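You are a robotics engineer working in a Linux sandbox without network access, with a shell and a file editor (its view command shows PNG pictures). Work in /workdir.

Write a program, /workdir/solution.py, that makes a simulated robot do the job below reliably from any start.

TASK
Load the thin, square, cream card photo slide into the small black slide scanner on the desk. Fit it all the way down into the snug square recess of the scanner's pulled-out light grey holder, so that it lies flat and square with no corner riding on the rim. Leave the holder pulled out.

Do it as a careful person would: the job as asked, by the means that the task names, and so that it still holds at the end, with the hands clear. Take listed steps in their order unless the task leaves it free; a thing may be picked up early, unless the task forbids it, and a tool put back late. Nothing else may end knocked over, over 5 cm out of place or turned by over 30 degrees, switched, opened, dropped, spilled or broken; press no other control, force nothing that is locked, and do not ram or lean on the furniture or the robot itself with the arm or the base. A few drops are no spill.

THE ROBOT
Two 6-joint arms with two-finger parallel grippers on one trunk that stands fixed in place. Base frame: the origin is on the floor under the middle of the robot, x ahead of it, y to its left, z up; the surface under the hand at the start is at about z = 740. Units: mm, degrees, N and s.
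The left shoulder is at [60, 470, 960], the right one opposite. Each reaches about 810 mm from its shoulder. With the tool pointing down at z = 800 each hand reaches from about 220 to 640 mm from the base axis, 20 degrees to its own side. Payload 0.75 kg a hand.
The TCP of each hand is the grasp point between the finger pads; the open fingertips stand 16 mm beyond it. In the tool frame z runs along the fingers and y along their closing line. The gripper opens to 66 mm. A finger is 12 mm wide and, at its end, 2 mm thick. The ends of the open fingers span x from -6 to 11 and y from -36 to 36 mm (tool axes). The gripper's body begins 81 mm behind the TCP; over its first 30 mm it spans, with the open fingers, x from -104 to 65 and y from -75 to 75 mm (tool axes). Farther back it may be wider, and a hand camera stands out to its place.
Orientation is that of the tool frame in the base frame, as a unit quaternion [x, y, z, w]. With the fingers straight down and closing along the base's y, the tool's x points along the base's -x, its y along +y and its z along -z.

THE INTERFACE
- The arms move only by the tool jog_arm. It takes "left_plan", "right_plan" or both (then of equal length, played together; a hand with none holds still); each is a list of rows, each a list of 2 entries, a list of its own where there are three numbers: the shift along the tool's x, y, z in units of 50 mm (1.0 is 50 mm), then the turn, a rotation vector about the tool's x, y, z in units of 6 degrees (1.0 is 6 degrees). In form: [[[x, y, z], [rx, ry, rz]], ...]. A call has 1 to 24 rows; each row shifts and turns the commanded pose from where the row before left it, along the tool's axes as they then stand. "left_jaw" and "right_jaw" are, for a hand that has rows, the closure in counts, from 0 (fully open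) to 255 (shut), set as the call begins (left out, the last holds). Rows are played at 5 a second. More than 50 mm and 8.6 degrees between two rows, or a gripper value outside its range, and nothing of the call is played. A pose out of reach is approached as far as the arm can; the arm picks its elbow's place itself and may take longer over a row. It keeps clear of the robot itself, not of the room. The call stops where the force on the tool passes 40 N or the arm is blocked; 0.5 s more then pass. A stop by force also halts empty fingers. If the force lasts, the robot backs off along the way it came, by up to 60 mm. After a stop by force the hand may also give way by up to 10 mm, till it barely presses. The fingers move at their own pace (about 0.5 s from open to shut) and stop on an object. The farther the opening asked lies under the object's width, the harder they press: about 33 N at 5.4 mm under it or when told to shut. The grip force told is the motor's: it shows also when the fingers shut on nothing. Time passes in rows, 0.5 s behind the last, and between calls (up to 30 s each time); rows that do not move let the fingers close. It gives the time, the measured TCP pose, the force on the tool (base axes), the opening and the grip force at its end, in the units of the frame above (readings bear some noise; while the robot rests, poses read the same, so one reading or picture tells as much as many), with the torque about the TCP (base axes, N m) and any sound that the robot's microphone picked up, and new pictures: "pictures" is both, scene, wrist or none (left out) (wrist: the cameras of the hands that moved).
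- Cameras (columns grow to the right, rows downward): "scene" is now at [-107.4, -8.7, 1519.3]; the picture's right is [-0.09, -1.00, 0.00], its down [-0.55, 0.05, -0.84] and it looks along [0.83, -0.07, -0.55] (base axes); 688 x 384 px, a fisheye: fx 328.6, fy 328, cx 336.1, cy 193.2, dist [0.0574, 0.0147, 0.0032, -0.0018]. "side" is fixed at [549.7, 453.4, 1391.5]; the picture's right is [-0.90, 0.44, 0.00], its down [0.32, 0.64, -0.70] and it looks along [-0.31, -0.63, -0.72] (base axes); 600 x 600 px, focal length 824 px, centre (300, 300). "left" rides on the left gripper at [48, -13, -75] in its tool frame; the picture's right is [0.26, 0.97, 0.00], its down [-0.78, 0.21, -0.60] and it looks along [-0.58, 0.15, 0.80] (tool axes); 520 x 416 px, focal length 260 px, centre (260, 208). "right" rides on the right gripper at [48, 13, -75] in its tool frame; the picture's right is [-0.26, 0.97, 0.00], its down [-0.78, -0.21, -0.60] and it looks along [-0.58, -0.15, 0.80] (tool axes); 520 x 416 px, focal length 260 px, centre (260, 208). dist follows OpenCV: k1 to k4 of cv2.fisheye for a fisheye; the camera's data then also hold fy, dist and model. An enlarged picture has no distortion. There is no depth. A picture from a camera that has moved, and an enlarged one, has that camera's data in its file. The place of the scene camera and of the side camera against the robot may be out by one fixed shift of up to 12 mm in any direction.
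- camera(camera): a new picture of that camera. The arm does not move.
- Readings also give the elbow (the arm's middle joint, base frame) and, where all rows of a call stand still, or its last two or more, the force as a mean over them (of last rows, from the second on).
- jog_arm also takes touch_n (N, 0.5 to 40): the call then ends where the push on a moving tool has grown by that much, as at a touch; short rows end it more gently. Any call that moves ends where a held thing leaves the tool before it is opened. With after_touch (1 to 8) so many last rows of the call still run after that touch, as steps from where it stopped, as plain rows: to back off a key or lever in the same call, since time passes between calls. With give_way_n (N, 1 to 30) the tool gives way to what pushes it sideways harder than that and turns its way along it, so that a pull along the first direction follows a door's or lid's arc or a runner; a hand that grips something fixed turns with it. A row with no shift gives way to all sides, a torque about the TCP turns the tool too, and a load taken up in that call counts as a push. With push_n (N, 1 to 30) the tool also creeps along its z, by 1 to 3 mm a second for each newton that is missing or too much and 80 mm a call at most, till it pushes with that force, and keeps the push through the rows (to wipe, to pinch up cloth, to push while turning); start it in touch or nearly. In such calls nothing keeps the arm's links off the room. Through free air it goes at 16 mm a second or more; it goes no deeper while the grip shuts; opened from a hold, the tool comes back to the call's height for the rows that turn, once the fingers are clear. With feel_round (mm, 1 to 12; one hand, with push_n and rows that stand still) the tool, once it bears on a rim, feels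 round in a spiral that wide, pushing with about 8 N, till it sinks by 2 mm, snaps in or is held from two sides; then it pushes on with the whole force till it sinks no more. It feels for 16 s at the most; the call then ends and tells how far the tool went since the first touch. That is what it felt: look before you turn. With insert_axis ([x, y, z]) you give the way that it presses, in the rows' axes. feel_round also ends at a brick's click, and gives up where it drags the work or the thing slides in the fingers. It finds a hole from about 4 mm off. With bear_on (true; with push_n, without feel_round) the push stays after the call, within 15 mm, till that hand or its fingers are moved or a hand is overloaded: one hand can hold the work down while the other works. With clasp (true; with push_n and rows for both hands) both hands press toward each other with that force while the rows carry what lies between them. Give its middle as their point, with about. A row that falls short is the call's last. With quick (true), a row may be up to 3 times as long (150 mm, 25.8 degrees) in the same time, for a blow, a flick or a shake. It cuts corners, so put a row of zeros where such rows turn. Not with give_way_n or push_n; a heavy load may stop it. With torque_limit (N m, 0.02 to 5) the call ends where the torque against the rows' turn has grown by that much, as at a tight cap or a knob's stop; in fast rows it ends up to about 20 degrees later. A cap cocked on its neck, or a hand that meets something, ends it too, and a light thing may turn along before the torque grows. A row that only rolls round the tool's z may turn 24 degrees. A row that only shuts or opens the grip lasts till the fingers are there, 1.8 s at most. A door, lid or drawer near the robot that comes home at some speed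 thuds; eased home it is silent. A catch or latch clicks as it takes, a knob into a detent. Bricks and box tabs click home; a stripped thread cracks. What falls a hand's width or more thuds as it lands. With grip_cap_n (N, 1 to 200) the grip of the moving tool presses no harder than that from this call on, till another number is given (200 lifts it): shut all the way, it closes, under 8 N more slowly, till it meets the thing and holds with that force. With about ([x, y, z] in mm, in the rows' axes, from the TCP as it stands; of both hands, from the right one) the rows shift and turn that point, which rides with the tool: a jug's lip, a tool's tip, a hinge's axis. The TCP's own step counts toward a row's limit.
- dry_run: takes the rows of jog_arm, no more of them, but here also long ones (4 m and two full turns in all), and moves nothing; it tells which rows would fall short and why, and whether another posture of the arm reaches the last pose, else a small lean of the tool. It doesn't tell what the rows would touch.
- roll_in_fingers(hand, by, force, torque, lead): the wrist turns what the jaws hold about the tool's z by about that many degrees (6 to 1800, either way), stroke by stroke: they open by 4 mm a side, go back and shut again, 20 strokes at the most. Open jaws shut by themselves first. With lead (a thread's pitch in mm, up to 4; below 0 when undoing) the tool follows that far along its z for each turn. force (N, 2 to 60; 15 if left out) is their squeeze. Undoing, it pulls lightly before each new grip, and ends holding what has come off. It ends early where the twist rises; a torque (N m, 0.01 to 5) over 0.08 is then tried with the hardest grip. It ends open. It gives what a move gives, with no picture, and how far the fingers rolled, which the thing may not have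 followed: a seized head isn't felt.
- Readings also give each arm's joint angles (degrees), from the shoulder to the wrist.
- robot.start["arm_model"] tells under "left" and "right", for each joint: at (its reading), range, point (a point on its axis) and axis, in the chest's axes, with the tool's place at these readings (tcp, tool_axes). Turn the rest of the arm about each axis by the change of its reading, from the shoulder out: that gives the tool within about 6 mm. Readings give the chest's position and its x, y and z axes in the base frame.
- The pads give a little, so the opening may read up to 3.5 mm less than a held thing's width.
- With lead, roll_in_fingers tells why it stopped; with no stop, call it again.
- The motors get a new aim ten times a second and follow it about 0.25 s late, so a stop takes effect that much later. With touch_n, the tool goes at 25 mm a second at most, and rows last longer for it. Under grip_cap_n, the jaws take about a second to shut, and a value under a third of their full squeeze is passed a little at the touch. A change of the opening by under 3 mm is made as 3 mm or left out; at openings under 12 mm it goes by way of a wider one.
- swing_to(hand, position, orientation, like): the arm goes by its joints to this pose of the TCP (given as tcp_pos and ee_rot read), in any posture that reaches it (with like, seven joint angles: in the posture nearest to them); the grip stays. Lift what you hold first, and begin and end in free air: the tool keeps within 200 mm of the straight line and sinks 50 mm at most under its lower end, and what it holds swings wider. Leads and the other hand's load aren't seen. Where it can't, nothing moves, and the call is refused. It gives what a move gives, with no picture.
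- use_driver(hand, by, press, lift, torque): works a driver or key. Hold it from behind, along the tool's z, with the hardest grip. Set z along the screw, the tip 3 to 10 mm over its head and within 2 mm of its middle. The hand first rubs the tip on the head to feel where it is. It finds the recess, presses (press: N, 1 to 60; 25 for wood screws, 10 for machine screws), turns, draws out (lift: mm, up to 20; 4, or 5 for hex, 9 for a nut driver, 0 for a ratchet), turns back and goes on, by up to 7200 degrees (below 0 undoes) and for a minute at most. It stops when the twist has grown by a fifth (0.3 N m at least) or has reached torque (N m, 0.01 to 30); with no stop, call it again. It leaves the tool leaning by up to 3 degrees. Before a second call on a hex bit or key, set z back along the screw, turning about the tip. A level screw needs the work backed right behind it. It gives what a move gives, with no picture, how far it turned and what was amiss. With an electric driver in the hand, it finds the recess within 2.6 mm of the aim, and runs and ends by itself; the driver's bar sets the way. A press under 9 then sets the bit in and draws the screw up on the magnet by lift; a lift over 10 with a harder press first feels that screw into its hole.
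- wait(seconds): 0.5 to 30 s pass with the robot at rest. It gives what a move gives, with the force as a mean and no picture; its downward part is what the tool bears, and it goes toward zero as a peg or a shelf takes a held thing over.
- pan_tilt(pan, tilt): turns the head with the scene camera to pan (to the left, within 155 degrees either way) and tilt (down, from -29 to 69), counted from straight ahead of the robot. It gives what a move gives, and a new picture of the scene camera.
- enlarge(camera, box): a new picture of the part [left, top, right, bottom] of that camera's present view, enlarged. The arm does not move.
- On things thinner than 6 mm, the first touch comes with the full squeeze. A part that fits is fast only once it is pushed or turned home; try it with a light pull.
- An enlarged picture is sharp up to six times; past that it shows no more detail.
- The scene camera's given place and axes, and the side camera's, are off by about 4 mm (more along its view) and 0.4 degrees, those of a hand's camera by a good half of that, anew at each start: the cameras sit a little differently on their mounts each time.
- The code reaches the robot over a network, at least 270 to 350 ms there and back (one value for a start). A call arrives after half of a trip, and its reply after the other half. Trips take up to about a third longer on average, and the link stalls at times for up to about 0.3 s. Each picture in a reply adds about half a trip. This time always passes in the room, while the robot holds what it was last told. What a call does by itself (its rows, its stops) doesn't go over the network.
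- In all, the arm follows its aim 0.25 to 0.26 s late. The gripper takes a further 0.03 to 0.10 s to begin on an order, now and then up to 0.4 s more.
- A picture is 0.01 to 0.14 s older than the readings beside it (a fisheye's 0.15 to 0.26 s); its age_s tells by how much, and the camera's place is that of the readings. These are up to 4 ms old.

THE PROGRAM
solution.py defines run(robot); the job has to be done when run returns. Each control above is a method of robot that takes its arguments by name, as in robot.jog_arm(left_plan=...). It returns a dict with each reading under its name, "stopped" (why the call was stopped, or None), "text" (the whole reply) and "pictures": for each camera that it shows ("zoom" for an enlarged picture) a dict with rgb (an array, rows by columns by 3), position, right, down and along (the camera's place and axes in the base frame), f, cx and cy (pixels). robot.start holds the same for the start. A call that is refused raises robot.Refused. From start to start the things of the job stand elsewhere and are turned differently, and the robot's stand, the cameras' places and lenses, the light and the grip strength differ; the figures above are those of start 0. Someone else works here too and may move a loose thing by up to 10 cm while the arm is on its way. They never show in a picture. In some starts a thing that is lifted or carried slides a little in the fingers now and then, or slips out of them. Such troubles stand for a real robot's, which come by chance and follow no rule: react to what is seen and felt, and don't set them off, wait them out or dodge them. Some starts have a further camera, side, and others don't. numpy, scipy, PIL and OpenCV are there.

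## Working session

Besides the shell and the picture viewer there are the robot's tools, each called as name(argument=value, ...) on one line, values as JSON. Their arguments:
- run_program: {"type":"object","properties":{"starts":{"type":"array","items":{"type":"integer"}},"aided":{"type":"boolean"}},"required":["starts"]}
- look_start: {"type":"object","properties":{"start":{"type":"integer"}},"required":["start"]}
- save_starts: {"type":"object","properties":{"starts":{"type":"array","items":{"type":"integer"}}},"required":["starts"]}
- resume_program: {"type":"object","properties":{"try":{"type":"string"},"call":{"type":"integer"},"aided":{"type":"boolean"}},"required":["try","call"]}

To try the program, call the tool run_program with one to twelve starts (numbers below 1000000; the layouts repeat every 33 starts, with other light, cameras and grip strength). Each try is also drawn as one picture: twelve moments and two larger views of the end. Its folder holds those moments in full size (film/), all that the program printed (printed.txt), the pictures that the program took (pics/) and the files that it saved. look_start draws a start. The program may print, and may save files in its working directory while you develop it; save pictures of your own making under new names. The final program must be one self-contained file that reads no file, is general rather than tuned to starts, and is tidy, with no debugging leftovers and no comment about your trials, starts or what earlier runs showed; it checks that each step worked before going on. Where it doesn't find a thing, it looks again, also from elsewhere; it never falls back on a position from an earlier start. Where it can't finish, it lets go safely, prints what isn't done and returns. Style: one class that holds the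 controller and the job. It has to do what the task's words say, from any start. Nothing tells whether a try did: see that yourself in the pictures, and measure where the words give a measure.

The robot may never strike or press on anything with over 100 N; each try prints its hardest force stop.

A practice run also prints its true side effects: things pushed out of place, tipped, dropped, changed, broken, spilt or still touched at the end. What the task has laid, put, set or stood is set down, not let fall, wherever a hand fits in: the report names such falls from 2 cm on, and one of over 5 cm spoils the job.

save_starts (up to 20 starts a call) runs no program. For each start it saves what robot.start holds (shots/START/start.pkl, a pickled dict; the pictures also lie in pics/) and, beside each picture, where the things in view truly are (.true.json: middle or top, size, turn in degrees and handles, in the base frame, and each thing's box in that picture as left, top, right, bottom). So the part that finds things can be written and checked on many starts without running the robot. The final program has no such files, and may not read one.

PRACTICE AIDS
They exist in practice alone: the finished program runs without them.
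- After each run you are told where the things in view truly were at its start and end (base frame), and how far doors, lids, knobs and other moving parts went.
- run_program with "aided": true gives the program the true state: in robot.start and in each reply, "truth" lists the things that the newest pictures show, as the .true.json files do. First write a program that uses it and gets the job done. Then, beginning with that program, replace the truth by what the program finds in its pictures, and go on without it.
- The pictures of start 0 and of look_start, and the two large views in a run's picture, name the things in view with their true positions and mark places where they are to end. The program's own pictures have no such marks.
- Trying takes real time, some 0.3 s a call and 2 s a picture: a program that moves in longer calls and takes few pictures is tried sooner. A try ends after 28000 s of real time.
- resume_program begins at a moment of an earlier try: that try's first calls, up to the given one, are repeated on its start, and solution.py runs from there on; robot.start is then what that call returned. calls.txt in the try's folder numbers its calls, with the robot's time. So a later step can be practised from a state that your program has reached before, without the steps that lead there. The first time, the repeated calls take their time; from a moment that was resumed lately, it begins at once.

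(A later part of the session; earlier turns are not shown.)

```bash
cd /workdir && wc -l core.py dev.py && sed -n 1,420p core.py
```

```text
 1184 core.py
   80 dev.py
 1264 total
"""Loads the photo slide into the recess of the slide scanner's pulled-out holder.

A pose is the vector (x, y, z, yaw, pitch, roll) in mm and degrees.  A hand's pose is that of the
middle between its fingertips; with all angles zero the fingers point down and close along y.
"""
from itertools import chain, product
from types import SimpleNamespace

import cv2
import numpy as np
from scipy.ndimage import gaussian_filter1d, map_coordinates
from scipy.spatial.transform import Rotation

HANDS = ("left", "right")
JOINTS = [0, 1, 3, 4, 5, 6]               # the six of the seven readings that move
DOWN = np.diag([-1.0, 1.0, -1.0])         # tool axes of a hand that points down
TIP = np.array([3.7, 0.0, 16.0])          # middle of the fingertips in the tool frame
OPEN = 66.0
# Degrees by which a joint's command has to lead, against friction and sag, to turn it down (row 0) or up (row 1).
LEAD = np.array([[-0.11, -0.25, -0.68, -0.2, -0.26, -0.18], [0.11, 0.45, 0.09, 0.05, 0.1, 0.2]])
SHOULDER_LEAD = np.array([4.72e-3, 1.46e-3])    # what each mm of reach takes off the shoulder's lead
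PLATE_FRONT, PLATE_TOP = 184.0, 830.0     # the plate that bears the arms, with a margin
BULGES = np.array([[x, side * y, z] for side in (-1, 1) for x, y, z in (   # the hand's corners that meet it first
    (-44, 28, 84), (-44, 28, 104), (-15, 71, 90), (-15, 71, 116), (15, 71, 90), (70, 50, 100), (70, 50, 130))])
DESK_Z = 740.0
TRAVEL_Z = DESK_Z + 160.0                 # fingertips this high pass over the scanner
SLIDE_HALF, SLIDE_THICK = 25.0, 2.8
MOUNT_SPOTS = [(x, y) for x in (-19, -11, 0, 11, 19) for y in (-19, -15, 0, 15, 19)    # off the film
               if abs(x) > 17 or y]
SQUEEZE = 14.0                            # N, light enough for the slide's card mount
LEANS = (10, 2, 18, -6, 26, -14, 34, -22, 41)   # degrees by which the fingers may point forward, the best first
MOST_STEPS = 16
GREY, WARM = 0, 1                         # channels in which edges are sought: brightness, red less blue

# The holder's frame has its origin in the middle of the tray and x towards the scanner.
TRAY_HEIGHT = 23.0                        # of that origin above the desk
RECESS = np.array([32.0, 29.0])           # half sizes
FLOOR_Z, RIM_Z, TAB_Z = 0.4, 4.5, 7.1
SCANNER_BOX = ((40, -55, -23), (150, 55, 92))
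HOLDER_BOXES = np.array([((-38, -36, -5), (38, 36, RIM_Z)), ((-74, -21, -4), (-36, 21, TAB_Z))])
TAB_WIDTH = 41.0
STOW = 72.0                               # how far the holder is pushed in to bare the desk below it


class SlideLoader:
    """The arm controller, the vision and the job."""

    def __init__(self, robot):
        self.robot = robot
        self.now = robot.start
        self.arms = {hand: self.make_arm(hand) for hand in HANDS}
        self.holder_parts = [self.rounded_box(-38.1, 38.1, 36.0, -3.9, 3.9, 11.0, 2.5),
                             self.rounded_box(-73.3, -36.4, 20.7, -3.0, 7.1, 3.9, 3.8)]
        self.slide = SimpleNamespace(name="slide", outline=self.slide_outline, height=SLIDE_THICK,
                                     box=(-25, 25, 25), turns=(0, 90, 180, 270), reversed_edge=0.5)
        self.holder = SimpleNamespace(name="holder", outline=self.holder_outline, height=TRAY_HEIGHT,
                                      box=(-74, 38, 36), turns=(0,), reversed_edge=0.0)
        self.hull = np.vstack([self.finger_points(OPEN), BULGES])
        self.troubled = False              # whether the last action went wrong
        self.loader = None                 # the hand that reaches the holder
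        self.lean = None                   # by how much its fingers have to point forward there
        self.holder_pose = None
        self.holder_out = None             # its pose as it was found, pulled out
        self.holder_skew = None
        self.holder_in_doubt = True
        self.stowed = 0.0                  # how far it has been pushed in on purpose
        self.clutter = np.zeros((0, 2))    # places on the desk that are not bare
        self.hint = None                   # where the slide was last known to be
        self.start_views = [self.make_view(picture, name if name in HANDS else None)
                            for name, picture in robot.start["pictures"].items()]

    # ------------------------------------------------------------------ geometry

    @staticmethod
    def turn(axis_angle):
        return cv2.Rodrigues(np.asarray(axis_angle, float))[0]

    @staticmethod
    def rotvec(matrix):
        return Rotation.from_matrix(matrix).as_rotvec()

    @staticmethod
    def axes(pose):
        return Rotation.from_euler("ZYX", pose[3:], degrees=True).as_matrix()

    @staticmethod
    def as_pose(position, axes):
        return np.r_[position, Rotation.from_matrix(axes).as_euler("ZYX", degrees=True)]

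    @staticmethod
    def wrap(angle, period=360.0):
        return (angle + period / 2) % period - period / 2

    def place(self, pose, points):
        """Points given in the frame of a pose, in the base frame."""
        return np.asarray(points, float) @ self.axes(pose).T + pose[:3]

    def compose(self, pose, local):
        return self.as_pose(self.place(pose, local[:3]), self.axes(pose) @ self.axes(local))

    def relative(self, pose, other):
        axes = self.axes(pose)
        return self.as_pose((other[:3] - pose[:3]) @ axes, axes.T @ self.axes(other))

    def squared(self, slide, yaw=0.0):
        """The slide's pose with its frame turned by the quarter turns that bring it nearest to a yaw."""
        return self.compose(slide, np.array([0, 0, 0, 90.0 * round((yaw - slide[3]) / 90), 0, 0]))

    @staticmethod
    def rounded_box(x0, x1, half_y, z0, z1, corner, edge):
        """Surface points of a box with rounded corners and edges."""
        around, up = np.meshgrid(np.radians(np.linspace(0, 90, 6)), np.radians(np.linspace(-90, 90, 10)))
        radius = corner - edge + edge * np.cos(up)
        z = np.where(up > 0, z1 - edge, z0 + edge) + edge * np.sin(up)
        quarters = [np.stack([x + sx * radius * np.cos(around), sy * (half_y - corner + radius * np.sin(around)), z], -1)
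                    for x, sx in ((x0 + corner, -1), (x1 - corner, 1)) for sy in (-1, 1)]
        return np.reshape(quarters, (-1, 3))

    # ------------------------------------------------------------------ kinematics

    def make_arm(self, hand):
        start = self.robot.start
        model = start["arm_model"][hand]
        chest_axes, chest = np.array(start["chest axes"]).T, np.array(start["chest position"])
        axis = np.array(model["axis"])[JOINTS] @ chest_axes.T
        tcp, tool = self.read_tool(hand)
        picture = start["pictures"].get(hand) or self.robot.camera(camera=hand)["pictures"][hand]
        return SimpleNamespace(
            zero=np.array(model["at"])[JOINTS], limits=np.array(model["range"])[JOINTS],
            point=np.array(model["point"])[JOINTS] @ chest_axes.T + chest,
            axis=axis / np.linalg.norm(axis, axis=1)[:, None],
            tcp=chest_axes @ model["tcp"] + chest,
            tool=Rotation.from_matrix(chest_axes @ np.array(model["tool_axes"]).T).as_matrix(),
            command=(tcp, tool), calibrated=False, parked=False,
            held=None,                     # the slide's pose in the hand's frame while it is held
            bare_spot=None,                # where that slide can be laid down if something goes wrong
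            skew=np.eye(3),                # turns the tool's axes as read into the true ones
            told_mount=(picture["position"] - tcp) @ tool, mount=(picture["position"] - tcp) @ tool,
            mount_axes=tool.T @ self.picture_axes(picture),
            size=picture["rgb"].shape[1::-1], lens=(picture["f"], picture["cx"], picture["cy"]))

    def forward(self, hand, angles):
        """TCP, tool axes and Jacobian at these joint angles."""
        arm = self.arms[hand]
        axes, shift, joint_axes, joint_points = np.eye(3), np.zeros(3), [], []
        for axis, point, angle in zip(arm.axis, arm.point, np.radians(angles - arm.zero)):
            joint_axes.append(axes @ axis)
            joint_points.append(axes @ point + shift)
            step = self.turn(axis * angle)
            shift, axes = shift + axes @ (point - step @ point), axes @ step
        tcp = axes @ arm.tcp + shift
        jacobian = np.vstack([np.cross(joint_axes, tcp - np.array(joint_points)).T, np.transpose(joint_axes)])
        return tcp, axes @ arm.tool, jacobian

    def inverse(self, hand, tcp, tool, seed):
        """Joint angles near the seed for this TCP and these tool axes, or None."""
        angles = np.array(seed, float)
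        for _ in range(40):
            at, axes, jacobian = self.forward(hand, angles)
            step = np.degrees(np.linalg.lstsq(jacobian, np.r_[tcp - at, self.rotvec(tool @ axes.T)], rcond=None)[0])
            size = np.abs(step).max()
            angles += step * min(1.0, 15.0 / (size + 1e-9))
            if size < 1e-3:
                return angles
        return None

    def read_tool(self, hand):
        return np.array(self.now[hand + "_tcp_pos"]), Rotation.from_quat(self.now[hand + "_ee_rot"]).as_matrix()

    def read_joints(self, hand):
        told = np.array(self.now[hand + "_joint angles"])[JOINTS]
        fine = self.inverse(hand, *self.read_tool(hand), told)
        return told if fine is None else fine

    def hand_pose(self, hand, tool=None):
        tcp, axes = tool or self.read_tool(hand)
        axes = self.arms[hand].skew @ axes
        return self.as_pose(tcp + axes @ TIP, axes @ DOWN)

    def tool_for(self, hand, pose):
        """The TCP and tool axes that are read when the hand has this pose."""
        axes = self.axes(pose) @ DOWN
        return pose[:3] - axes @ TIP, self.arms[hand].skew.T @ axes

    def joints_for(self, hand, pose, seed=None, least_elbow=22.0):
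        """Joint angles for a hand pose, or None where it is out of reach."""
        arm = self.arms[hand]
        tcp, tool = self.tool_for(hand, pose)
        _, shoulder, elbow, _, wrist, _ = arm.point
        if (np.linalg.norm(tcp + tool @ arm.tool.T @ (wrist - arm.tcp) - shoulder)
                > np.linalg.norm(elbow - shoulder) + np.linalg.norm(wrist - elbow)):
            return None
        if seed is None:
            out = tcp - arm.point[0]
            heading = np.degrees(np.arctan2(out[1], out[0]))
            seed = [heading * arm.axis[0][2], 25.0, 85.0, 0.0, 70.0, self.wrap(heading - pose[3]) * arm.axis[0][2]]
        angles = self.inverse(hand, tcp, tool, seed)
        if angles is None or angles[2] < least_elbow:
            return None
        return angles if np.all((angles > arm.limits[:, 0] + 4) & (angles < arm.limits[:, 1] - 2)) else None

    # ------------------------------------------------------------------ motion

    def swing(self, hand, pose):
        """A move through free air that also makes the commanded pose known."""
        tcp, tool = self.tool_for(hand, pose)
        self.now = self.robot.swing_to(hand=hand, position=tcp.tolist(),
                                       orientation=Rotation.from_matrix(tool).as_quat().tolist())
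        self.arms[hand].command, self.arms[hand].parked = (tcp, tool), False

    def play(self, hand, targets, rest=2, **options):
        """Sends commanded tool poses as rows, followed by some rows of rest."""
        arm = self.arms[hand]
        rows, arm.parked = [], False
        for tcp, tool in targets:
            parts = int(max(np.linalg.norm(tcp - arm.command[0]) / 48,
                            np.degrees(np.linalg.norm(self.rotvec(arm.command[1].T @ tool))) / 8.3)) + 1
            for left in range(parts, 0, -1):
                at, axes = arm.command
                shift, twist = (tcp - at) @ axes / left, self.rotvec(axes.T @ tool) / left
                rows.append([(shift / 50).tolist(), (np.degrees(twist) / 6).tolist()])
                arm.command = (at + axes @ shift, axes @ self.turn(twist))
        rows += [[[0, 0, 0], [0, 0, 0]]] * rest
        for first in range(0, len(rows), 24):
            self.now = self.robot.jog_arm(**{hand + "_plan": rows[first:first + 24]}, **options)
            trouble = self.now["stopped"] or next((key for key in self.now if "out of reach" in key), None)
            if trouble:
                arm.command = self.resting_command(hand)
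                raise RuntimeError(trouble)

    def leads(self, hand, angles):
        leads = LEAD.copy()
        leads[:, 1] -= SHOULDER_LEAD * abs(self.forward(hand, angles)[2][2, 1])
        return leads

    def resting_command(self, hand):
        """The commanded tool pose under which the arm stays where it is without bearing on anything."""
        angles = self.read_joints(hand)
        return self.forward(hand, angles + self.leads(hand, angles).mean(axis=0))[:2]

    def move(self, hand, *poses, pace=25.0, leeway=12.0):
        """Moves along straight lines at a pace in mm a row, leading each joint by its friction and sag."""
        at, angles = self.hand_pose(hand), self.read_joints(hand)
        lead = self.inverse(hand, *self.arms[hand].command, angles) - angles
        targets = []
        for pose in poses:
            change = np.r_[pose[:3] - at[:3], self.wrap(pose[3:] - at[3:])]
            steps = int(max(np.linalg.norm(change[:3]) / pace, np.abs(change[3:]).max() / min(6.0, pace / 3))) + 1
            for share in np.arange(1, steps + 1) / steps:
                ahead = self.joints_for(hand, at + share * change, angles, least_elbow=14.0)
                if ahead is None:
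                    raise RuntimeError(f"the {hand} hand cannot reach {np.round(pose)}")
                down, up = self.leads(hand, ahead)
                lead, angles = np.select([ahead < angles - 0.01, ahead > angles + 0.01], [down, up], lead), ahead
                targets.append(self.forward(hand, angles + lead)[:2])
            at = pose
        self.play(hand, targets)
        if np.linalg.norm(self.hand_pose(hand)[:3] - at[:3]) > leeway:
            raise RuntimeError(f"the {hand} hand did not get to {np.round(at)}")

    def touch_down(self, hand, pose, doubt):
        """Lowers the hand until the soft arm stays behind on what it should meet at a pose, within a doubt (mm)."""
        aim = pose - [0, 0, 4.0, 0, 0, 0]
        self.move(hand, aim, pace=4.0, leeway=doubt + 10.0)
        while self.hand_pose(hand)[2] - aim[2] < 3.0:
            aim[2] -= 3.0
            if aim[2] < pose[2] - doubt - 4.0:
                raise RuntimeError(f"the {hand} hand met nothing where it should have")
            tcp, tool = self.arms[hand].command
            self.play(hand, [(tcp - [0, 0, 3.0], tool)])

    def set_jaw(self, hand, opening, rest=5):
        closure = int(np.clip(round(255 * (1 - opening / OPEN)), 0, 255))
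        self.play(hand, [self.resting_command(hand)], rest=rest, grip_cap_n=SQUEEZE, **{hand + "_jaw": closure})

    def grips_slide(self, hand):
        return abs(self.now[hand + "_grip_width"] - 2 * SLIDE_HALF) < 2.5 and self.now[hand + "_gripper_force"] > 1.5

    def rise(self, hand):
        """Takes the hand straight up to where it can pass over the scanner."""
        tcp, tool = self.read_tool(hand)
        arm = self.arms[hand]
        if tcp[2] < TRAVEL_Z - 20:
            start, axes = arm.command
            lift = np.array([0, 0, TRAVEL_Z + 25 - tcp[2]])
            inward = (arm.point[0] - tcp) * [0.04, 0.04, 0]
            self.play(hand, [(start + share * lift + share ** 3 * inward, axes) for share in np.linspace(0.1, 1, 10)])

    def travel(self, hand, pose):
        """Takes an empty hand over everything on the desk to a high pose, with the other hand out of the way."""
        self.park(HANDS[1 - HANDS.index(hand)])
        self.rise(hand)
        self.swing(hand, pose)

    def park(self, hand):
        arm = self.arms[hand]
        if not arm.parked:
            self.rise(hand)
            self.swing(hand, np.array([340.0, 0.8 * arm.point[0][1], 990.0, 0, 0, 0]))
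            arm.parked = True

    # ------------------------------------------------------------------ pictures

    @staticmethod
    def picture_axes(picture):
        return Rotation.from_matrix(np.transpose([picture["right"], picture["down"], picture["along"]])).as_matrix()

    def make_view(self, picture, hand=None):
        """A picture with its camera; a hand's camera is placed by what is known of that hand's errors."""
        view = SimpleNamespace(rgb=picture["rgb"], position=np.array(picture["position"], float),
                               axes=self.picture_axes(picture), dist=picture.get("dist"), hand=hand,
                               focal=np.array([picture["f"], picture.get("fy", picture["f"])]),
                               centre=np.array([picture["cx"], picture["cy"]]) - 0.5)
        colour = view.rgb.astype(np.float32)
        view.channels = (cv2.GaussianBlur(colour.mean(axis=2), (0, 0), 0.7),
                         cv2.GaussianBlur(colour[..., 0] - colour[..., 2], (0, 0), 1.0))
        view.hidden = np.zeros(colour.shape[:2], np.uint8)
        if hand:
            arm = self.arms[hand]
            tool = view.axes @ arm.mount_axes.T
            view.tool = (view.position - tool @ arm.told_mount, tool)
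            view.pose = self.hand_pose(hand, view.tool)
            view.position, view.axes = view.tool[0] + arm.skew @ tool @ arm.mount, arm.skew @ view.axes
            view.opening = self.now[hand + "_grip_width"]
            for side in (-1, 1):
                self.hide(view, self.place(view.pose, self.finger_corners(side, view.opening, 60.0, 1.5)))
        return view

    def hide(self, view, points):
        hull = cv2.convexHull(np.round(self.project(view, points)).astype(np.int32))
        cv2.fillConvexPoly(view.hidden, hull, 1)

    def hide_holder(self, view, holder):
        """Marks the part of a view in which the holder covers the desk."""
        for low, high in self.holder_boxes():
            corners = self.place(holder, list(product(*zip(low - 2, high + 2))))
            if np.all((corners - view.position) @ view.axes[:, 2] > 30):
                self.hide(view, corners)

    @staticmethod
    def project(view, points):
        local = (np.asarray(points, float) - view.position) @ view.axes
        flat = local[..., :2] / np.maximum(local[..., 2:], 1.0)
        if view.dist is not None:
            radius = np.linalg.norm(flat, axis=-1, keepdims=True) + 1e-9
            angle = np.arctan(radius)
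            flat = flat / radius * angle * np.polyval([*view.dist[::-1], 1.0], angle ** 2)
        return flat * view.focal + view.centre

    def wide_view(self, hand):
        return self.make_view(self.robot.camera(camera=hand)["pictures"][hand], hand)

    def close_up(self, hand, points):
        """An enlarged view of the part of the hand camera's picture that shows these points."""
        arm = self.arms[hand]
        tcp, tool = self.read_tool(hand)
        tool = arm.skew @ tool
        camera = SimpleNamespace(position=tcp + tool @ arm.mount, axes=tool @ arm.mount_axes, dist=None,
                                 focal=arm.lens[0], centre=np.array(arm.lens[1:]))
        pixels, size = self.project(camera, points), np.array(arm.size)
        low, high = np.clip(pixels.min(axis=0), 0, size), np.clip(pixels.max(axis=0), 0, size)
        span = size * np.clip(((high - low) / size).max(), 0.25, 1.0)
        corner = np.clip((low + high - span) / 2, 0, size - span)
        box = [int(v) for v in np.r_[corner, corner + span]]
        return self.make_view(self.robot.enlarge(camera=hand, box=box)["pictures"]["zoom"], hand)

    # ------------------------------------------------------------------ outlines
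    # An outline gives points in the frame of a thing, the normals in the picture that lead from them
    # to the brighter (or warmer) side, the channel of each and its weight in a fit.

    @staticmethod
    def finger_corners(side, opening, length, margin=0.0):
        """Corners of the wedge of one finger in the hand's frame."""
        return np.array([[x * (4.65 + margin + 0.21 * up), side * (opening / 2 + out), up - margin]
                         for up in (0.0, length) for x in (-1, 1) for out in (-margin, 2.7 + margin + 0.41 * up)])

    def lines_outline(self, view, pose, lines):
        """The outline made of straight lines: (start, end, way to the bright side, points, channel, weight)."""
        parts = []
        for start, end, bright, count, channel, weight in lines:
            first, last, aside = self.project(view, self.place(pose, [start, end, np.add(start, bright)]))
            normal = np.array([last[1] - first[1], first[0] - last[0]]) / (np.linalg.norm(last - first) + 1e-9)
            parts.append((np.linspace(start, end, count), np.tile(normal * np.sign(normal @ (aside - first)), (count, 1)),
                          np.full(count, channel), np.full(count, weight)))
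        return [np.concatenate(column) for column in zip(*parts)]

    def fingers_outline(self, view, pose):
        lines = []
        for side in (-1, 1):
            corners = self.finger_corners(side, view.opening, 20.0)
            for a, b, bright in ((1, 5, (-1, side, -1)), (0, 2, (0, 0, -1)), (2, 6, (1, -side, 0))):
                inset = 0.12 * (corners[b] - corners[a])
                lines.append((corners[a] + inset, corners[b] - inset, bright, 14, GREY, 1.0))
        return self.lines_outline(view, pose, lines)

    def slide_outline(self, view, pose):
        """The mount's edges and those of the blue part of its picture, about the middle of the upper face."""
        camera = (view.position - pose[:3]) @ self.axes(pose)
        lines = [((-15, -11.25, 0), (15, -11.25, 0), (0, -1, 0), 18, WARM, 1.0),
                 ((-15, -0.7, 0), (3, -0.7, 0), (0, -1, 0), 10, WARM, 0.3),
                 ((-16.9, -10, 0), (-16.9, 4.5, 0), (-1, 0, 0), 12, WARM, 1.0),
                 ((16.9, -10, 0), (16.9, 4.5, 0), (1, 0, 0), 12, WARM, 1.0)]
        for out in np.array([[1.0, 0, 0], [0, 1.0, 0], [-1.0, 0, 0], [0, -1.0, 0]]):
            # Where a side face shows, either of its two edges may be the stronger one.
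            side_shows = camera @ out > SLIDE_HALF + 0.1 * camera[2]
            middle = out * SLIDE_HALF - [0, 0, SLIDE_THICK / 2 if side_shows else 0.4]
            along = 22.5 * np.cross([0, 0, 1.0], out)
            lines.append((middle - along, middle + along, -out, 24, GREY, 0.15 if side_shows else 1.0))
        return self.lines_outline(view, pose, lines)

    def holder_outline(self, view, pose):
        """The silhouette of the tray and its tab."""
        hulls = []
        for part in self.holder_parts:
            pixels = self.project(view, self.place(pose, part)).astype(np.float32)
            order = cv2.convexHull(pixels, returnPoints=False)[:, 0]
            order = np.r_[order, order[0]]
            hulls.append((part[order], pixels[order]))
        points, normals = [], []
        for (corners, pixels), (_, other) in zip(hulls, hulls[::-1]):
```

```bash
cd /workdir && sed -n 420,800p core.py
```

```text
        for (corners, pixels), (_, other) in zip(hulls, hulls[::-1]):
            length = np.r_[0, np.cumsum(np.linalg.norm(np.diff(corners[:, :2], axis=0), axis=1) + 1e-6)]
            gap = 0.02 * np.ptp(other, axis=0).max()
            for along in np.arange(0, length[-1], 1.8):
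                i = np.searchsorted(length, along, "right") - 1
                share = (along - length[i]) / (length[i + 1] - length[i])
                step = pixels[i + 1] - pixels[i]
                if cv2.pointPolygonTest(other, (pixels[i] + share * step).tolist(), True) < -gap:
                    points.append(corners[i] + share * (corners[i + 1] - corners[i]))
                    normals.append(np.array([-step[1], step[0]]) / (np.linalg.norm(step) + 1e-9))
        return np.reshape(points, (-1, 3)), np.reshape(normals, (-1, 2)), np.full(len(points), GREY), np.ones(len(points))

    # ------------------------------------------------------------------ measuring

    @staticmethod
    def visible(view, pixels):
        height, width = view.hidden.shape
        column, row = np.round(pixels[..., 0]).astype(int), np.round(pixels[..., 1]).astype(int)
        inside = (column >= 2) & (column < width - 2) & (row >= 2) & (row < height - 2)
        return inside & (view.hidden[np.clip(row, 0, height - 1), np.clip(column, 0, width - 1)] == 0)

    @staticmethod
    def sample(image, pixels):
        return map_coordinates(image, [pixels[..., 1], pixels[..., 0]], order=1, mode="nearest")

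    def fit(self, view, outline, guess, spread, reaches=(3.5, 2.0, 1.2, 0.9), reversed_edge=0.0):
        """Fits an outline to the edges of a view, looking for them within ever smaller reaches (mm).

        The pose is held near the guess by the spread of each of its parts.  The result tells which share
        of the outline is in sight, which share of that lies on an edge, and the same for its coloured edges.
        """
        pose, spread = np.array(guess, float), np.asarray(spread, float)
        scale = view.focal[0] / max((pose[:3] - view.position) @ view.axes[:, 2], 30.0)
        noise = max(0.2 * scale, 0.4)
        for reach in reaches:
            points, normals, channels, weights = outline(view, pose)
            width = max(reach * scale, 2.0)
            offsets = np.linspace(-width, width, int(8 * width) + 1)
            across = self.project(view, self.place(pose, points))[:, None] + offsets[:, None] * normals[:, None]
            seen = self.visible(view, across[:, [0, len(offsets) // 2, -1]]).all(axis=1)
            if seen.sum() < 15:
                return SimpleNamespace(pose=pose, seen=0.0, support=0.0, colour=0.0)
            points, normals, channels, weights, across = (a[seen] for a in (points, normals, channels, weights, across))
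            along = 1.5 * normals[:, None, ::-1] * [1, -1]
            profile = np.choose(channels[:, None], [np.mean([self.sample(image, across + k * along) for k in (-1, 0, 1)], 0)
                                                    for image in view.channels])
            rise = 4 * gaussian_filter1d(profile, 3.0, axis=1, order=1, mode="nearest")
            rise = np.maximum(rise, -reversed_edge * (channels[:, None] == GREY) * rise)
            best = (rise * np.exp(-0.5 * (offsets / width) ** 2)).argmax(axis=1)
            rows = np.arange(len(best))
            edges, trust = across[rows, best], np.clip((rise[rows, best] - 1.0) / 2.0, 0.0, 1.0)

            def misses(at):
                return np.sum((self.project(view, self.place(at, points)) - edges) * normals, axis=1)

            slopes = np.transpose([(misses(pose + 0.01 * e) - misses(pose)) / 0.01 for e in np.eye(6)])
            for cutoff in np.geomspace(max(width / 2, noise), max(width / 5, noise), 5):
                miss, cutoffs = misses(pose), cutoff / np.sqrt(weights)
                weight = trust / (1 + (miss / cutoffs) ** 2) ** 2 / (3 * cutoffs) ** 2
                pose -= np.linalg.solve(slopes.T * weight @ slopes + np.diag(spread ** -2.0),
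                                        slopes.T * weight @ miss + (pose - guess) / spread ** 2)
        good = (np.abs(misses(pose)) < 2 * noise / np.sqrt(weights)) & (trust > 0.4)
        colour = good[channels == WARM].mean() if np.sum(channels == WARM) > 7 else 1.0
        return SimpleNamespace(pose=pose, seen=seen.mean(), support=good.mean(), colour=colour, edges=edges, good=good)

    def from_above(self, view, image, z, middle, half, cell):
        """An image of a view redrawn on a level plane, and where that plane is in sight."""
        steps = np.arange(-half, half + 1) * cell
        x, y = np.meshgrid(middle[0] + steps, middle[1] + steps)
        pixels = self.project(view, np.stack([x, y, np.full_like(x, z)], -1)).astype(np.float32)
        scale = view.focal[0] / np.linalg.norm(np.r_[middle[:2], z] - view.position)
        smooth = cv2.GaussianBlur(image, (0, 0), max(0.4 * cell * scale, 0.3))
        flat = cv2.remap(smooth, pixels[..., 0], pixels[..., 1], cv2.INTER_LINEAR, borderMode=cv2.BORDER_REPLICATE)
        return flat, cv2.erode(self.visible(view, pixels).astype(np.uint8), np.ones((3, 3))) > 0

    def match(self, view, thing, middle, radius, yaws, cell, count=1):
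        """Scores and flat poses, within a radius of a point, at which an outline best lies on a view's edges."""
        inner, half = int(radius / cell), int((radius + 85) / cell)
        slopes = []
        for image, faint in zip(view.channels, (2.0, 1.0)):
            flat, seen = self.from_above(view, image, middle[2], middle, half, cell)
            slope = np.stack(np.gradient(cv2.GaussianBlur(flat, (0, 0), 1.0))[::-1], -1)
            slopes.append(slope * (seen / (np.linalg.norm(slope, axis=-1) + faint))[..., None])
        agreement = {}
        for sector in range(24):
            way = np.array([np.cos(sector * np.pi / 12), np.sin(sector * np.pi / 12)], np.float32)
            for channel, slope in enumerate(slopes):
                lead = slope @ way
                agreement[channel, sector] = np.maximum(lead, -0.5 * thing.reversed_edge * lead) if channel == GREY else lead
        above = SimpleNamespace(position=np.array([0, 0, 2000.0]), axes=DOWN @ np.diag([-1.0, -1, 1]), dist=None,
                                focal=2000.0, centre=np.zeros(2))
        points, normals, channels, _ = (a[::2] for a in thing.outline(above, np.zeros(6)))
        bearings = np.degrees(np.arctan2(-normals[:, 1], normals[:, 0]))
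        scores = []
        for yaw in yaws:
            corners = np.round(points @ self.turn([0, 0, np.radians(yaw)]).T / cell).astype(int) + half - inner
            sectors = np.round((bearings + yaw) / 15).astype(int) % 24
            scores.append(sum(agreement[channel, sector][row:row + 2 * inner + 1, column:column + 2 * inner + 1]
                              for (column, row, _), channel, sector in zip(corners, channels, sectors)))
        best_yaw, score = np.argmax(scores, axis=0), np.max(scores, axis=0) / len(points)
        found = []
        for _ in range(count):
            row, column = np.unravel_index(score.argmax(), score.shape)
            spot = middle[:2] + (np.array([column, row]) - inner) * cell
            found.append((score[row, column], np.r_[spot, middle[2], self.wrap(yaws[best_yaw[row, column]]), 0, 0]))
            cv2.circle(score, (int(column), int(row)), int(min(25, radius / 3) / cell), -1.0, -1)
        return found

    def spot(self, view, thing, middle, radius):
        """Places where a thing may be in a wide view, however it is turned, each with a score."""
        found = []
        for score, guess in self.match(view, thing, np.r_[middle[:2], DESK_Z + thing.height], radius,
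                                       np.arange(0, 360, 6), 3.0, count=3):
            if score > 0.3:
                result = self.fit(view, thing.outline, guess, [15, 15, 15, 8, 3, 3], (6.0, 4.0, 2.5, 1.5))
                if result.seen > 0.35 and result.support > 0.6:
                    found.append((score * result.support, result.pose))
        return sorted(found, key=lambda entry: -entry[0])

    def locate(self, view, thing, guess, slack, tilt, twist=15, least_seen=0.22):
        """The fit of a thing expected within a slack (mm), a tilt and a twist (degrees) of a guess, or None."""
        yaws = np.add.outer(thing.turns, guess[3] + np.arange(-twist, twist + 1, 3)).ravel()
        spread = [10, 10, min(slack, 15), 10, tilt, tilt]
        results = []
        for _, start in self.match(view, thing, guess[:3], slack, yaws, 1.5, count=2) + [(0, guess)]:
            result = self.fit(view, thing.outline, start, spread, reversed_edge=thing.reversed_edge)
            if result.support < 0.85:
                again = self.fit(view, thing.outline, start, spread, (8.0, 5.0, 3.5, 2.0, 1.2, 0.9), thing.reversed_edge)
                result = max(result, again, key=lambda r: r.support * r.seen)
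            if result.seen > least_seen and result.support > 0.6 and result.colour > 0.3:
                results.append(result)
                if result.support > 0.85:
                    break
        return max(results, key=lambda r: r.support, default=None)

    def footprint(self, thing, pose, margin):
        x0, x1, half_y = thing.box
        return self.place(pose, [[x, y, 0] for x in (x0 - margin, x1 + margin) for y in (-half_y - margin, half_y + margin)])

    def level(self, view, pose):
        """Corrects the hand's skew by a thing that is known to lie level, and gives that thing's true pose."""
        fix = self.turn(np.cross(self.axes(pose)[:, 2], [0, 0, 1.0]))
        self.arms[view.hand].skew = fix @ self.arms[view.hand].skew
        wrist = view.tool[0]
        view.position, view.axes = wrist + fix @ (view.position - wrist), fix @ view.axes
        view.pose = self.hand_pose(view.hand, view.tool)
        return self.as_pose(wrist + fix @ (pose[:3] - wrist), fix @ self.axes(pose)) * [1, 1, 1, 1, 0, 0]

    def measure(self, hand, thing, guess, slack, tilt, twist=15, below=None):
        """The pose of a thing that lies level, perhaps partly below the holder, from an enlarged view; or None."""
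        view = self.close_up(hand, self.footprint(thing, guess, slack))
        if below is not None:
            self.hide_holder(view, below)
        result = self.locate(view, thing, guess, slack, tilt, twist)
        return None if result is None else self.level(view, result.pose)

    def calibrate(self, hand):
        """Finds where the hand's camera sits against the open fingertips, unless that is known."""
        arm = self.arms[hand]
        if arm.calibrated or self.now[hand + "_grip_width"] < OPEN - 2:
            return
        view = self.close_up(hand, self.place(self.hand_pose(hand), [[x, y, 0] for x in (-16, 16) for y in (-48, 48)]))
        view.hidden[:] = 0
        points, normals, _, _ = self.fingers_outline(view, view.pose)
        shifts = np.mgrid[-7.5:7.6:0.75, -7.5:7.6:0.75, -7.5:7.6:1.5].reshape(3, -1).T
        pixels = self.project(view, self.place(view.pose, points) + shifts[:, None])
        image, step = np.log(view.channels[GREY] + 10), 0.008 * view.focal[0] * normals
        contrast = np.minimum(self.sample(image, pixels + step) - self.sample(image, pixels - step), 0.4)
        guess = view.pose + np.r_[shifts[contrast.mean(axis=1).argmax()], 0, 0, 0]
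        result = self.fit(view, self.fingers_outline, guess, [3, 3, 3, 1e-3, 1e-3, 1e-3], (1.5, 1.0, 0.7))
        if result.support > 0.75:
            arm.mount = arm.mount - (result.pose - view.pose)[:3] @ self.axes(view.pose) @ DOWN
            arm.calibrated = True

    def note_clutter(self, view, slide):
        """Notes where, around the slide, a view shows something more colourful than the bare desk."""
        half, cell = 70, 5.0
        flat, seen = self.from_above(view, view.rgb.astype(np.float32), DESK_Z + 7, slide, half, cell)
        tint = flat / (flat.sum(axis=2, keepdims=True) + 60)
        tint -= tint.mean(axis=2, keepdims=True)
        rows, columns = np.nonzero(seen & (np.linalg.norm(tint - np.median(tint[seen], axis=0), axis=2) > 0.15))
        places = slide[:2] + (np.stack([columns, rows], 1) - half) * cell
        self.clutter = places[np.linalg.norm(places - slide[:2], axis=1) > 32]

    # ------------------------------------------------------------------ planning

    def above(self, thing, lean, back=0.0, lift=0.0, turn=0.0, short=0.0):
        """The hand's pose over a thing: short of it, lifted, turned, leaning and drawn back along the fingers."""
        pose = self.compose(thing, np.array([-short, 0, lift, turn, -lean, 0]))
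        return self.compose(pose, np.array([0, 0, back, 0, 0, 0]))

    def meets_robot(self, hand, pose):
        """Whether the hand would meet the plate that bears the arms, or the foot of its own arm."""
        tcp, tool = self.tool_for(hand, pose)
        x, _, z = np.vstack([self.place(pose, self.hull), tcp + (self.hull @ DOWN + TIP) @ tool.T]).T
        return np.min(x + 2.5 * np.maximum(z - PLATE_TOP, 0)) < PLATE_FRONT or self.stretch(hand, pose) < 190

    def stretch(self, hand, pose):
        return np.linalg.norm(pose[:2] - self.arms[hand].point[0][:2])

    def reach(self, hand, *poses):
        """How far the elbow stays bent at the worst of these poses; 0 if one is out of reach or locks the wrist."""
        elbows = []
        for pose in poses:
            angles = None if self.meets_robot(hand, pose) else self.joints_for(hand, pose)
            if angles is None or abs(angles[3]) > 135 or angles[4] < 12 or abs(angles[5]) > 160:
                return 0.0
            elbows.append(angles[2])
        return min(elbows)

    def stand_off(self, hand, pose, most):
        """The pose drawn back from the scanner by as much, up to a most (mm), as this hand can do."""
        for short in np.linspace(most, 0, 5):
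            drawn_back = pose - np.r_[short * self.axes(self.holder_pose)[:, 0], 0, 0, 0]
            if self.reach(hand, drawn_back):
                break
        return drawn_back

    def finger_points(self, opening):
        return np.vstack([np.linspace(*self.finger_corners(side, opening, 80.0).reshape(2, 4, 3), 17).reshape(-1, 3)
                          for side in (-1, 1)])

    def hand_points(self, opening, backs=(0,)):
        """Points on the parts of the hand that could meet something, in its frame, as it is drawn back by these."""
        plates = [np.mgrid[x0:x1:10j, -half:half:12j, z:z:1j].reshape(3, -1).T
                  for x0, x1, half, z in ((-30, 35, 75, 92), (30, 108, 35, 97), (-62, -30, 28, 78))]
        points = np.vstack([self.finger_points(opening), *plates])
        return np.vstack([points + [0, 0, back] for back in backs])

    def holder_boxes(self):
        return HOLDER_BOXES + [self.stowed, 0, 0]

    def clearance(self, points, holder, boxes=None):
        """The least distance of these points from the scanner and its holder, or from other boxes in its frame."""
        local = (points - holder[:3]) @ self.axes(holder)
        boxes = (SCANNER_BOX, *self.holder_boxes()) if boxes is None else boxes
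        return min(np.linalg.norm(local - np.clip(local, *box), axis=-1).min() for box in boxes)

    def at_holder(self, slide):
        """Whether the slide is up at the holder rather than on the desk."""
        return slide[2] > DESK_Z + 17 and self.clearance(slide[:3], self.holder_pose, HOLDER_BOXES) < 45

    def clutter_distance(self, points):
        if not len(self.clutter):
            return np.inf
        return np.linalg.norm(self.clutter[:, None] - np.atleast_2d(points)[:, :2], axis=-1).min()

    def best_approaches(self, hand, slide, holder, choices, opening, least_room, least_elbow):
        """Those choices (cost, aim, lean) by which this hand gets its fingertips to the slide, the best first.

        An aim is the pose, in the slide's frame, at which the fingertips are to arrive.  The fingers
        are fully open up to the last stretch, and then have the given opening.
        """
        backs = (0, 10, 20, 35, 45, 70, 100)
        body = np.vstack([self.hand_points(opening, backs[:4]), self.hand_points(OPEN, backs[4:])])
        boxes = [SCANNER_BOX] if self.at_holder(slide) else None
        options = []
        for cost, aim, lean in choices:
            pose = self.above(self.compose(slide, aim), lean, lift=-SLIDE_THICK)
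            points = self.place(pose, body)
            room = min(self.clearance(points, holder, boxes), self.clutter_distance(points[body[:, 2] < 6]))
            if room > least_room and abs(pose[3]) < 100:
                options.append((cost + abs(pose[3]) / 45 + max(0, 22 - room) / 3, pose, aim, lean))
        reachable = []
        for cost, pose, aim, lean in sorted(options, key=lambda option: option[0]):
            poses = pose + np.outer(backs, np.r_[self.axes(pose)[:, 2], 0, 0, 0])
            elbow = self.reach(hand, *poses)
            if elbow > least_elbow:
                cramped = any(self.meets_robot(hand, pose - [8, 0, 0, 0, 0, 0]) for pose in poses)
                reachable.append((cost + max(0, 55 - elbow) / 6 + 2 * cramped, aim, lean))
            if len(reachable) == 10:
                break
        return [option[1:] for option in sorted(reachable, key=lambda option: option[0])]

    def plan_grasp(self, hand, slide, holder, leans, least_elbow, opening=OPEN):
        """The best aim and lean with which this hand can pinch the slide and lift it straight up, or None."""
        face = self.place(slide, np.mgrid[-25:25:11j, -25:25:11j, 0:1].reshape(3, -1).T) * [1, 1, 0] + [0, 0, holder[2]]
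        if not self.at_holder(slide) and self.clearance(face, holder) < 8:
            return None
        choices = [(abs(lean - leans[0]) / 8, np.array([0, 0, 0, turn, 0, 0.0]), lean)
                   for turn in self.slide.turns for lean in leans]
        return next(iter(self.best_approaches(hand, slide, holder, choices, opening, 7, least_elbow)), None)

    def plan_drag(self, hand, slide, holder):
        """An aim and a lean for this hand's shut fingertips and a shift that takes the slide into the open, or None."""
        def freedom(shift):
            spot = slide + shift
            return min(self.clearance(spot[:3], holder, (SCANNER_BOX, *HOLDER_BOXES)), self.clutter_distance(spot),
                       spot[0] - PLATE_FRONT, 720 - self.stretch(hand, spot))

        ways = [np.array([np.cos(angle), np.sin(angle), 0, 0, 0, 0]) for angle in np.radians(np.arange(0, 360, 20))]
        shifts = sorted((60 * way for way in ways), key=lambda shift: -freedom(shift) - freedom(shift / 2))[:3]
        # The aim puts the lowest edge of the leaning fingertips on a spot of the mount.
        choices = [(abs(lean - LEANS[0]) / 8 + max(abs(x), abs(y)) / 1.2 + min(abs(x), abs(y)) / 8,
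                    self.compose(np.array([x, y, 0, yaw - slide[3], 0, 0]), np.r_[4.0 * np.sign(lean), np.zeros(5)]), lean)
                   for x, y in MOUNT_SPOTS for yaw in (0, 40, -40, 80, -80) for lean in LEANS]
        body = self.hand_points(0.0)
        for (aim, lean), shift in product(self.best_approaches(hand, slide, holder, choices, 0.0, 3, 24), shifts):
            path = self.above(self.compose(slide, aim), lean) + np.outer([0, 0.3, 0.6, 1], shift)
            room = [self.clearance(self.place(pose, body), holder) for pose in path]
            if min(room) > min(room[0] - 1, 15) and self.reach(hand, *path[1:]) > 24:
                return aim, lean, shift
        return None

    def plan_loading(self, hand, holder, least_elbow):
        """The best lean with which this hand reaches into the recess, or None."""
        for margin, lean in product((12, 0), (*range(12, 37, 3), 9, 6)):
            pose = self.above(holder, lean)
            if self.reach(hand, pose, pose + [-margin, 0, 20, 0, 0, 0]) > least_elbow:
                return lean
        return None

    def plan_staging(self, hand, slide, holder, lean):
        """A bare spot between the slide and the holder where this hand can lay it for the loading hand."""
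        yaw = np.clip(holder[3], -15, 15)
        spots = [np.array([x, y, DESK_Z + SLIDE_THICK, yaw, 0, 0]) for x in range(240, 521, 15) for y in range(-300, 301, 15)]
        spots.sort(key=lambda spot: np.linalg.norm((spot - slide)[:2]) + 1.2 * np.linalg.norm((spot - holder)[:2]))
        body = self.hand_points(OPEN)
        for spot in spots:
            lay, take = (self.above(spot, angle, lift=-SLIDE_THICK) for angle in (lean, self.lean))
            if (self.relative(holder, spot)[0] < -50 and self.clutter_distance(spot) > 75
                    and min(self.clearance(self.place(pose, body), holder) for pose in (lay, take)) > 35
                    and self.reach(self.loader, take, take - [25, 0, 0, 0, 0, 0]) > 56
                    and self.reach(hand, lay, lay - [10, 0, 0, 0, 0, 0]) > 46):
                return spot
        raise RuntimeError("there is no spot that both hands reach")

    def plan_way(self, hand, start, end, held, holder):
        """Poses that take a hand with the slide low over the desk and round the scanner to an end pose, or None."""
        start = np.r_[start[:2], max(start[2], end[2]), start[3:]]
        body = np.vstack([self.hand_points(2 * SLIDE_HALF), self.footprint(self.slide, held, 0)])
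        offsets = (0, -40, 40, -80, 80, -130, 130)
        for x, y, upright in sorted(product(offsets, offsets, (0, 20)), key=lambda detour: np.dot(detour, detour)):
            middle = np.r_[(start + end)[:2] / 2 + [x, y], start[2] + upright / 2, (start + end)[3:] / 2 + [0, upright, 0]]
            path = np.vstack([np.linspace(start, middle, 8), np.linspace(middle, end, 8)[1:]])
            rooms = (([self.clearance(self.place(pose, body), holder, boxes) for pose in path], wanted)
                     for boxes, wanted in (([SCANNER_BOX], 15), (HOLDER_BOXES, 2)))
            if all(min(room) >= min(wanted, room[0] - 1, room[-1] - 1) for room, wanted in rooms) and self.reach(hand, *path[2:]):
                return start, middle, end
        return None

    def vantage(self, hand, place, yaw, lean):
        """A high pose from which this hand's camera looks at a place, if it can be with this yaw and lean; or None."""
        out = place[:2] - self.arms[hand].point[0][:2]
        heading = np.degrees(np.arctan2(out[1], out[0]))
        lean = np.interp(place[0], [190, 240], [-24, max(lean, 8)])       # keeps the plate out of the way
        for yaw, lean in product((yaw, heading / 2, heading), (lean, lean + 8, lean - 8, 16, 24, 32, 40, -10)):
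            pose = self.above(np.r_[place[:2], DESK_Z, yaw, 0, 0], lean, (TRAVEL_Z - DESK_Z) / np.cos(np.radians(lean)))
            if self.reach(hand, pose) > 36:
                return pose
        return None

    # ------------------------------------------------------------------ searching

    def survey(self, with_start):
        """Yields ever more views of the desk: those of the start, of the head, and of the hands from many places."""
        if with_start:
            yield self.start_views
        for hand in HANDS:
            self.park(hand)
        self.now = self.robot.pan_tilt(pan=0, tilt=52)
        scene = self.make_view(self.now["pictures"]["scene"])
        views = [scene]
        for y in (-170, 230):
            corners = self.project(scene, [[x, y + side, DESK_Z] for x in (180, 700) for side in (-260, 260)])
            box = np.clip([corners.min(axis=0), corners.max(axis=0)], 0, scene.hidden.shape[::-1])
            views.append(self.make_view(self.robot.enlarge(camera="scene", box=box.astype(int).ravel().tolist())["pictures"]["zoom"]))
        yield views
        for x, lean in ((300.0, -22.0), (320.0, 0.0), (450.0, 8.0)):
            for hand, ys in (("left", (120, 280, 440)), ("right", (-20, -180, -340))):
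                for y in ys:
                    pose = np.array([x, y, 940.0, 0, -lean, 0])
                    if self.reach(hand, pose) > 25:
                        self.travel(hand, pose)
                        yield [self.wide_view(hand)]

    def candidates(self, thing, with_start):
        """Yields places where a thing seems to be, the likeliest of each round of views first."""
        for views in self.survey(with_start):
            found = [entry for view in views for entry in self.spot(view, thing, np.array([420.0, 50.0]), 500)]
            tried = []
```

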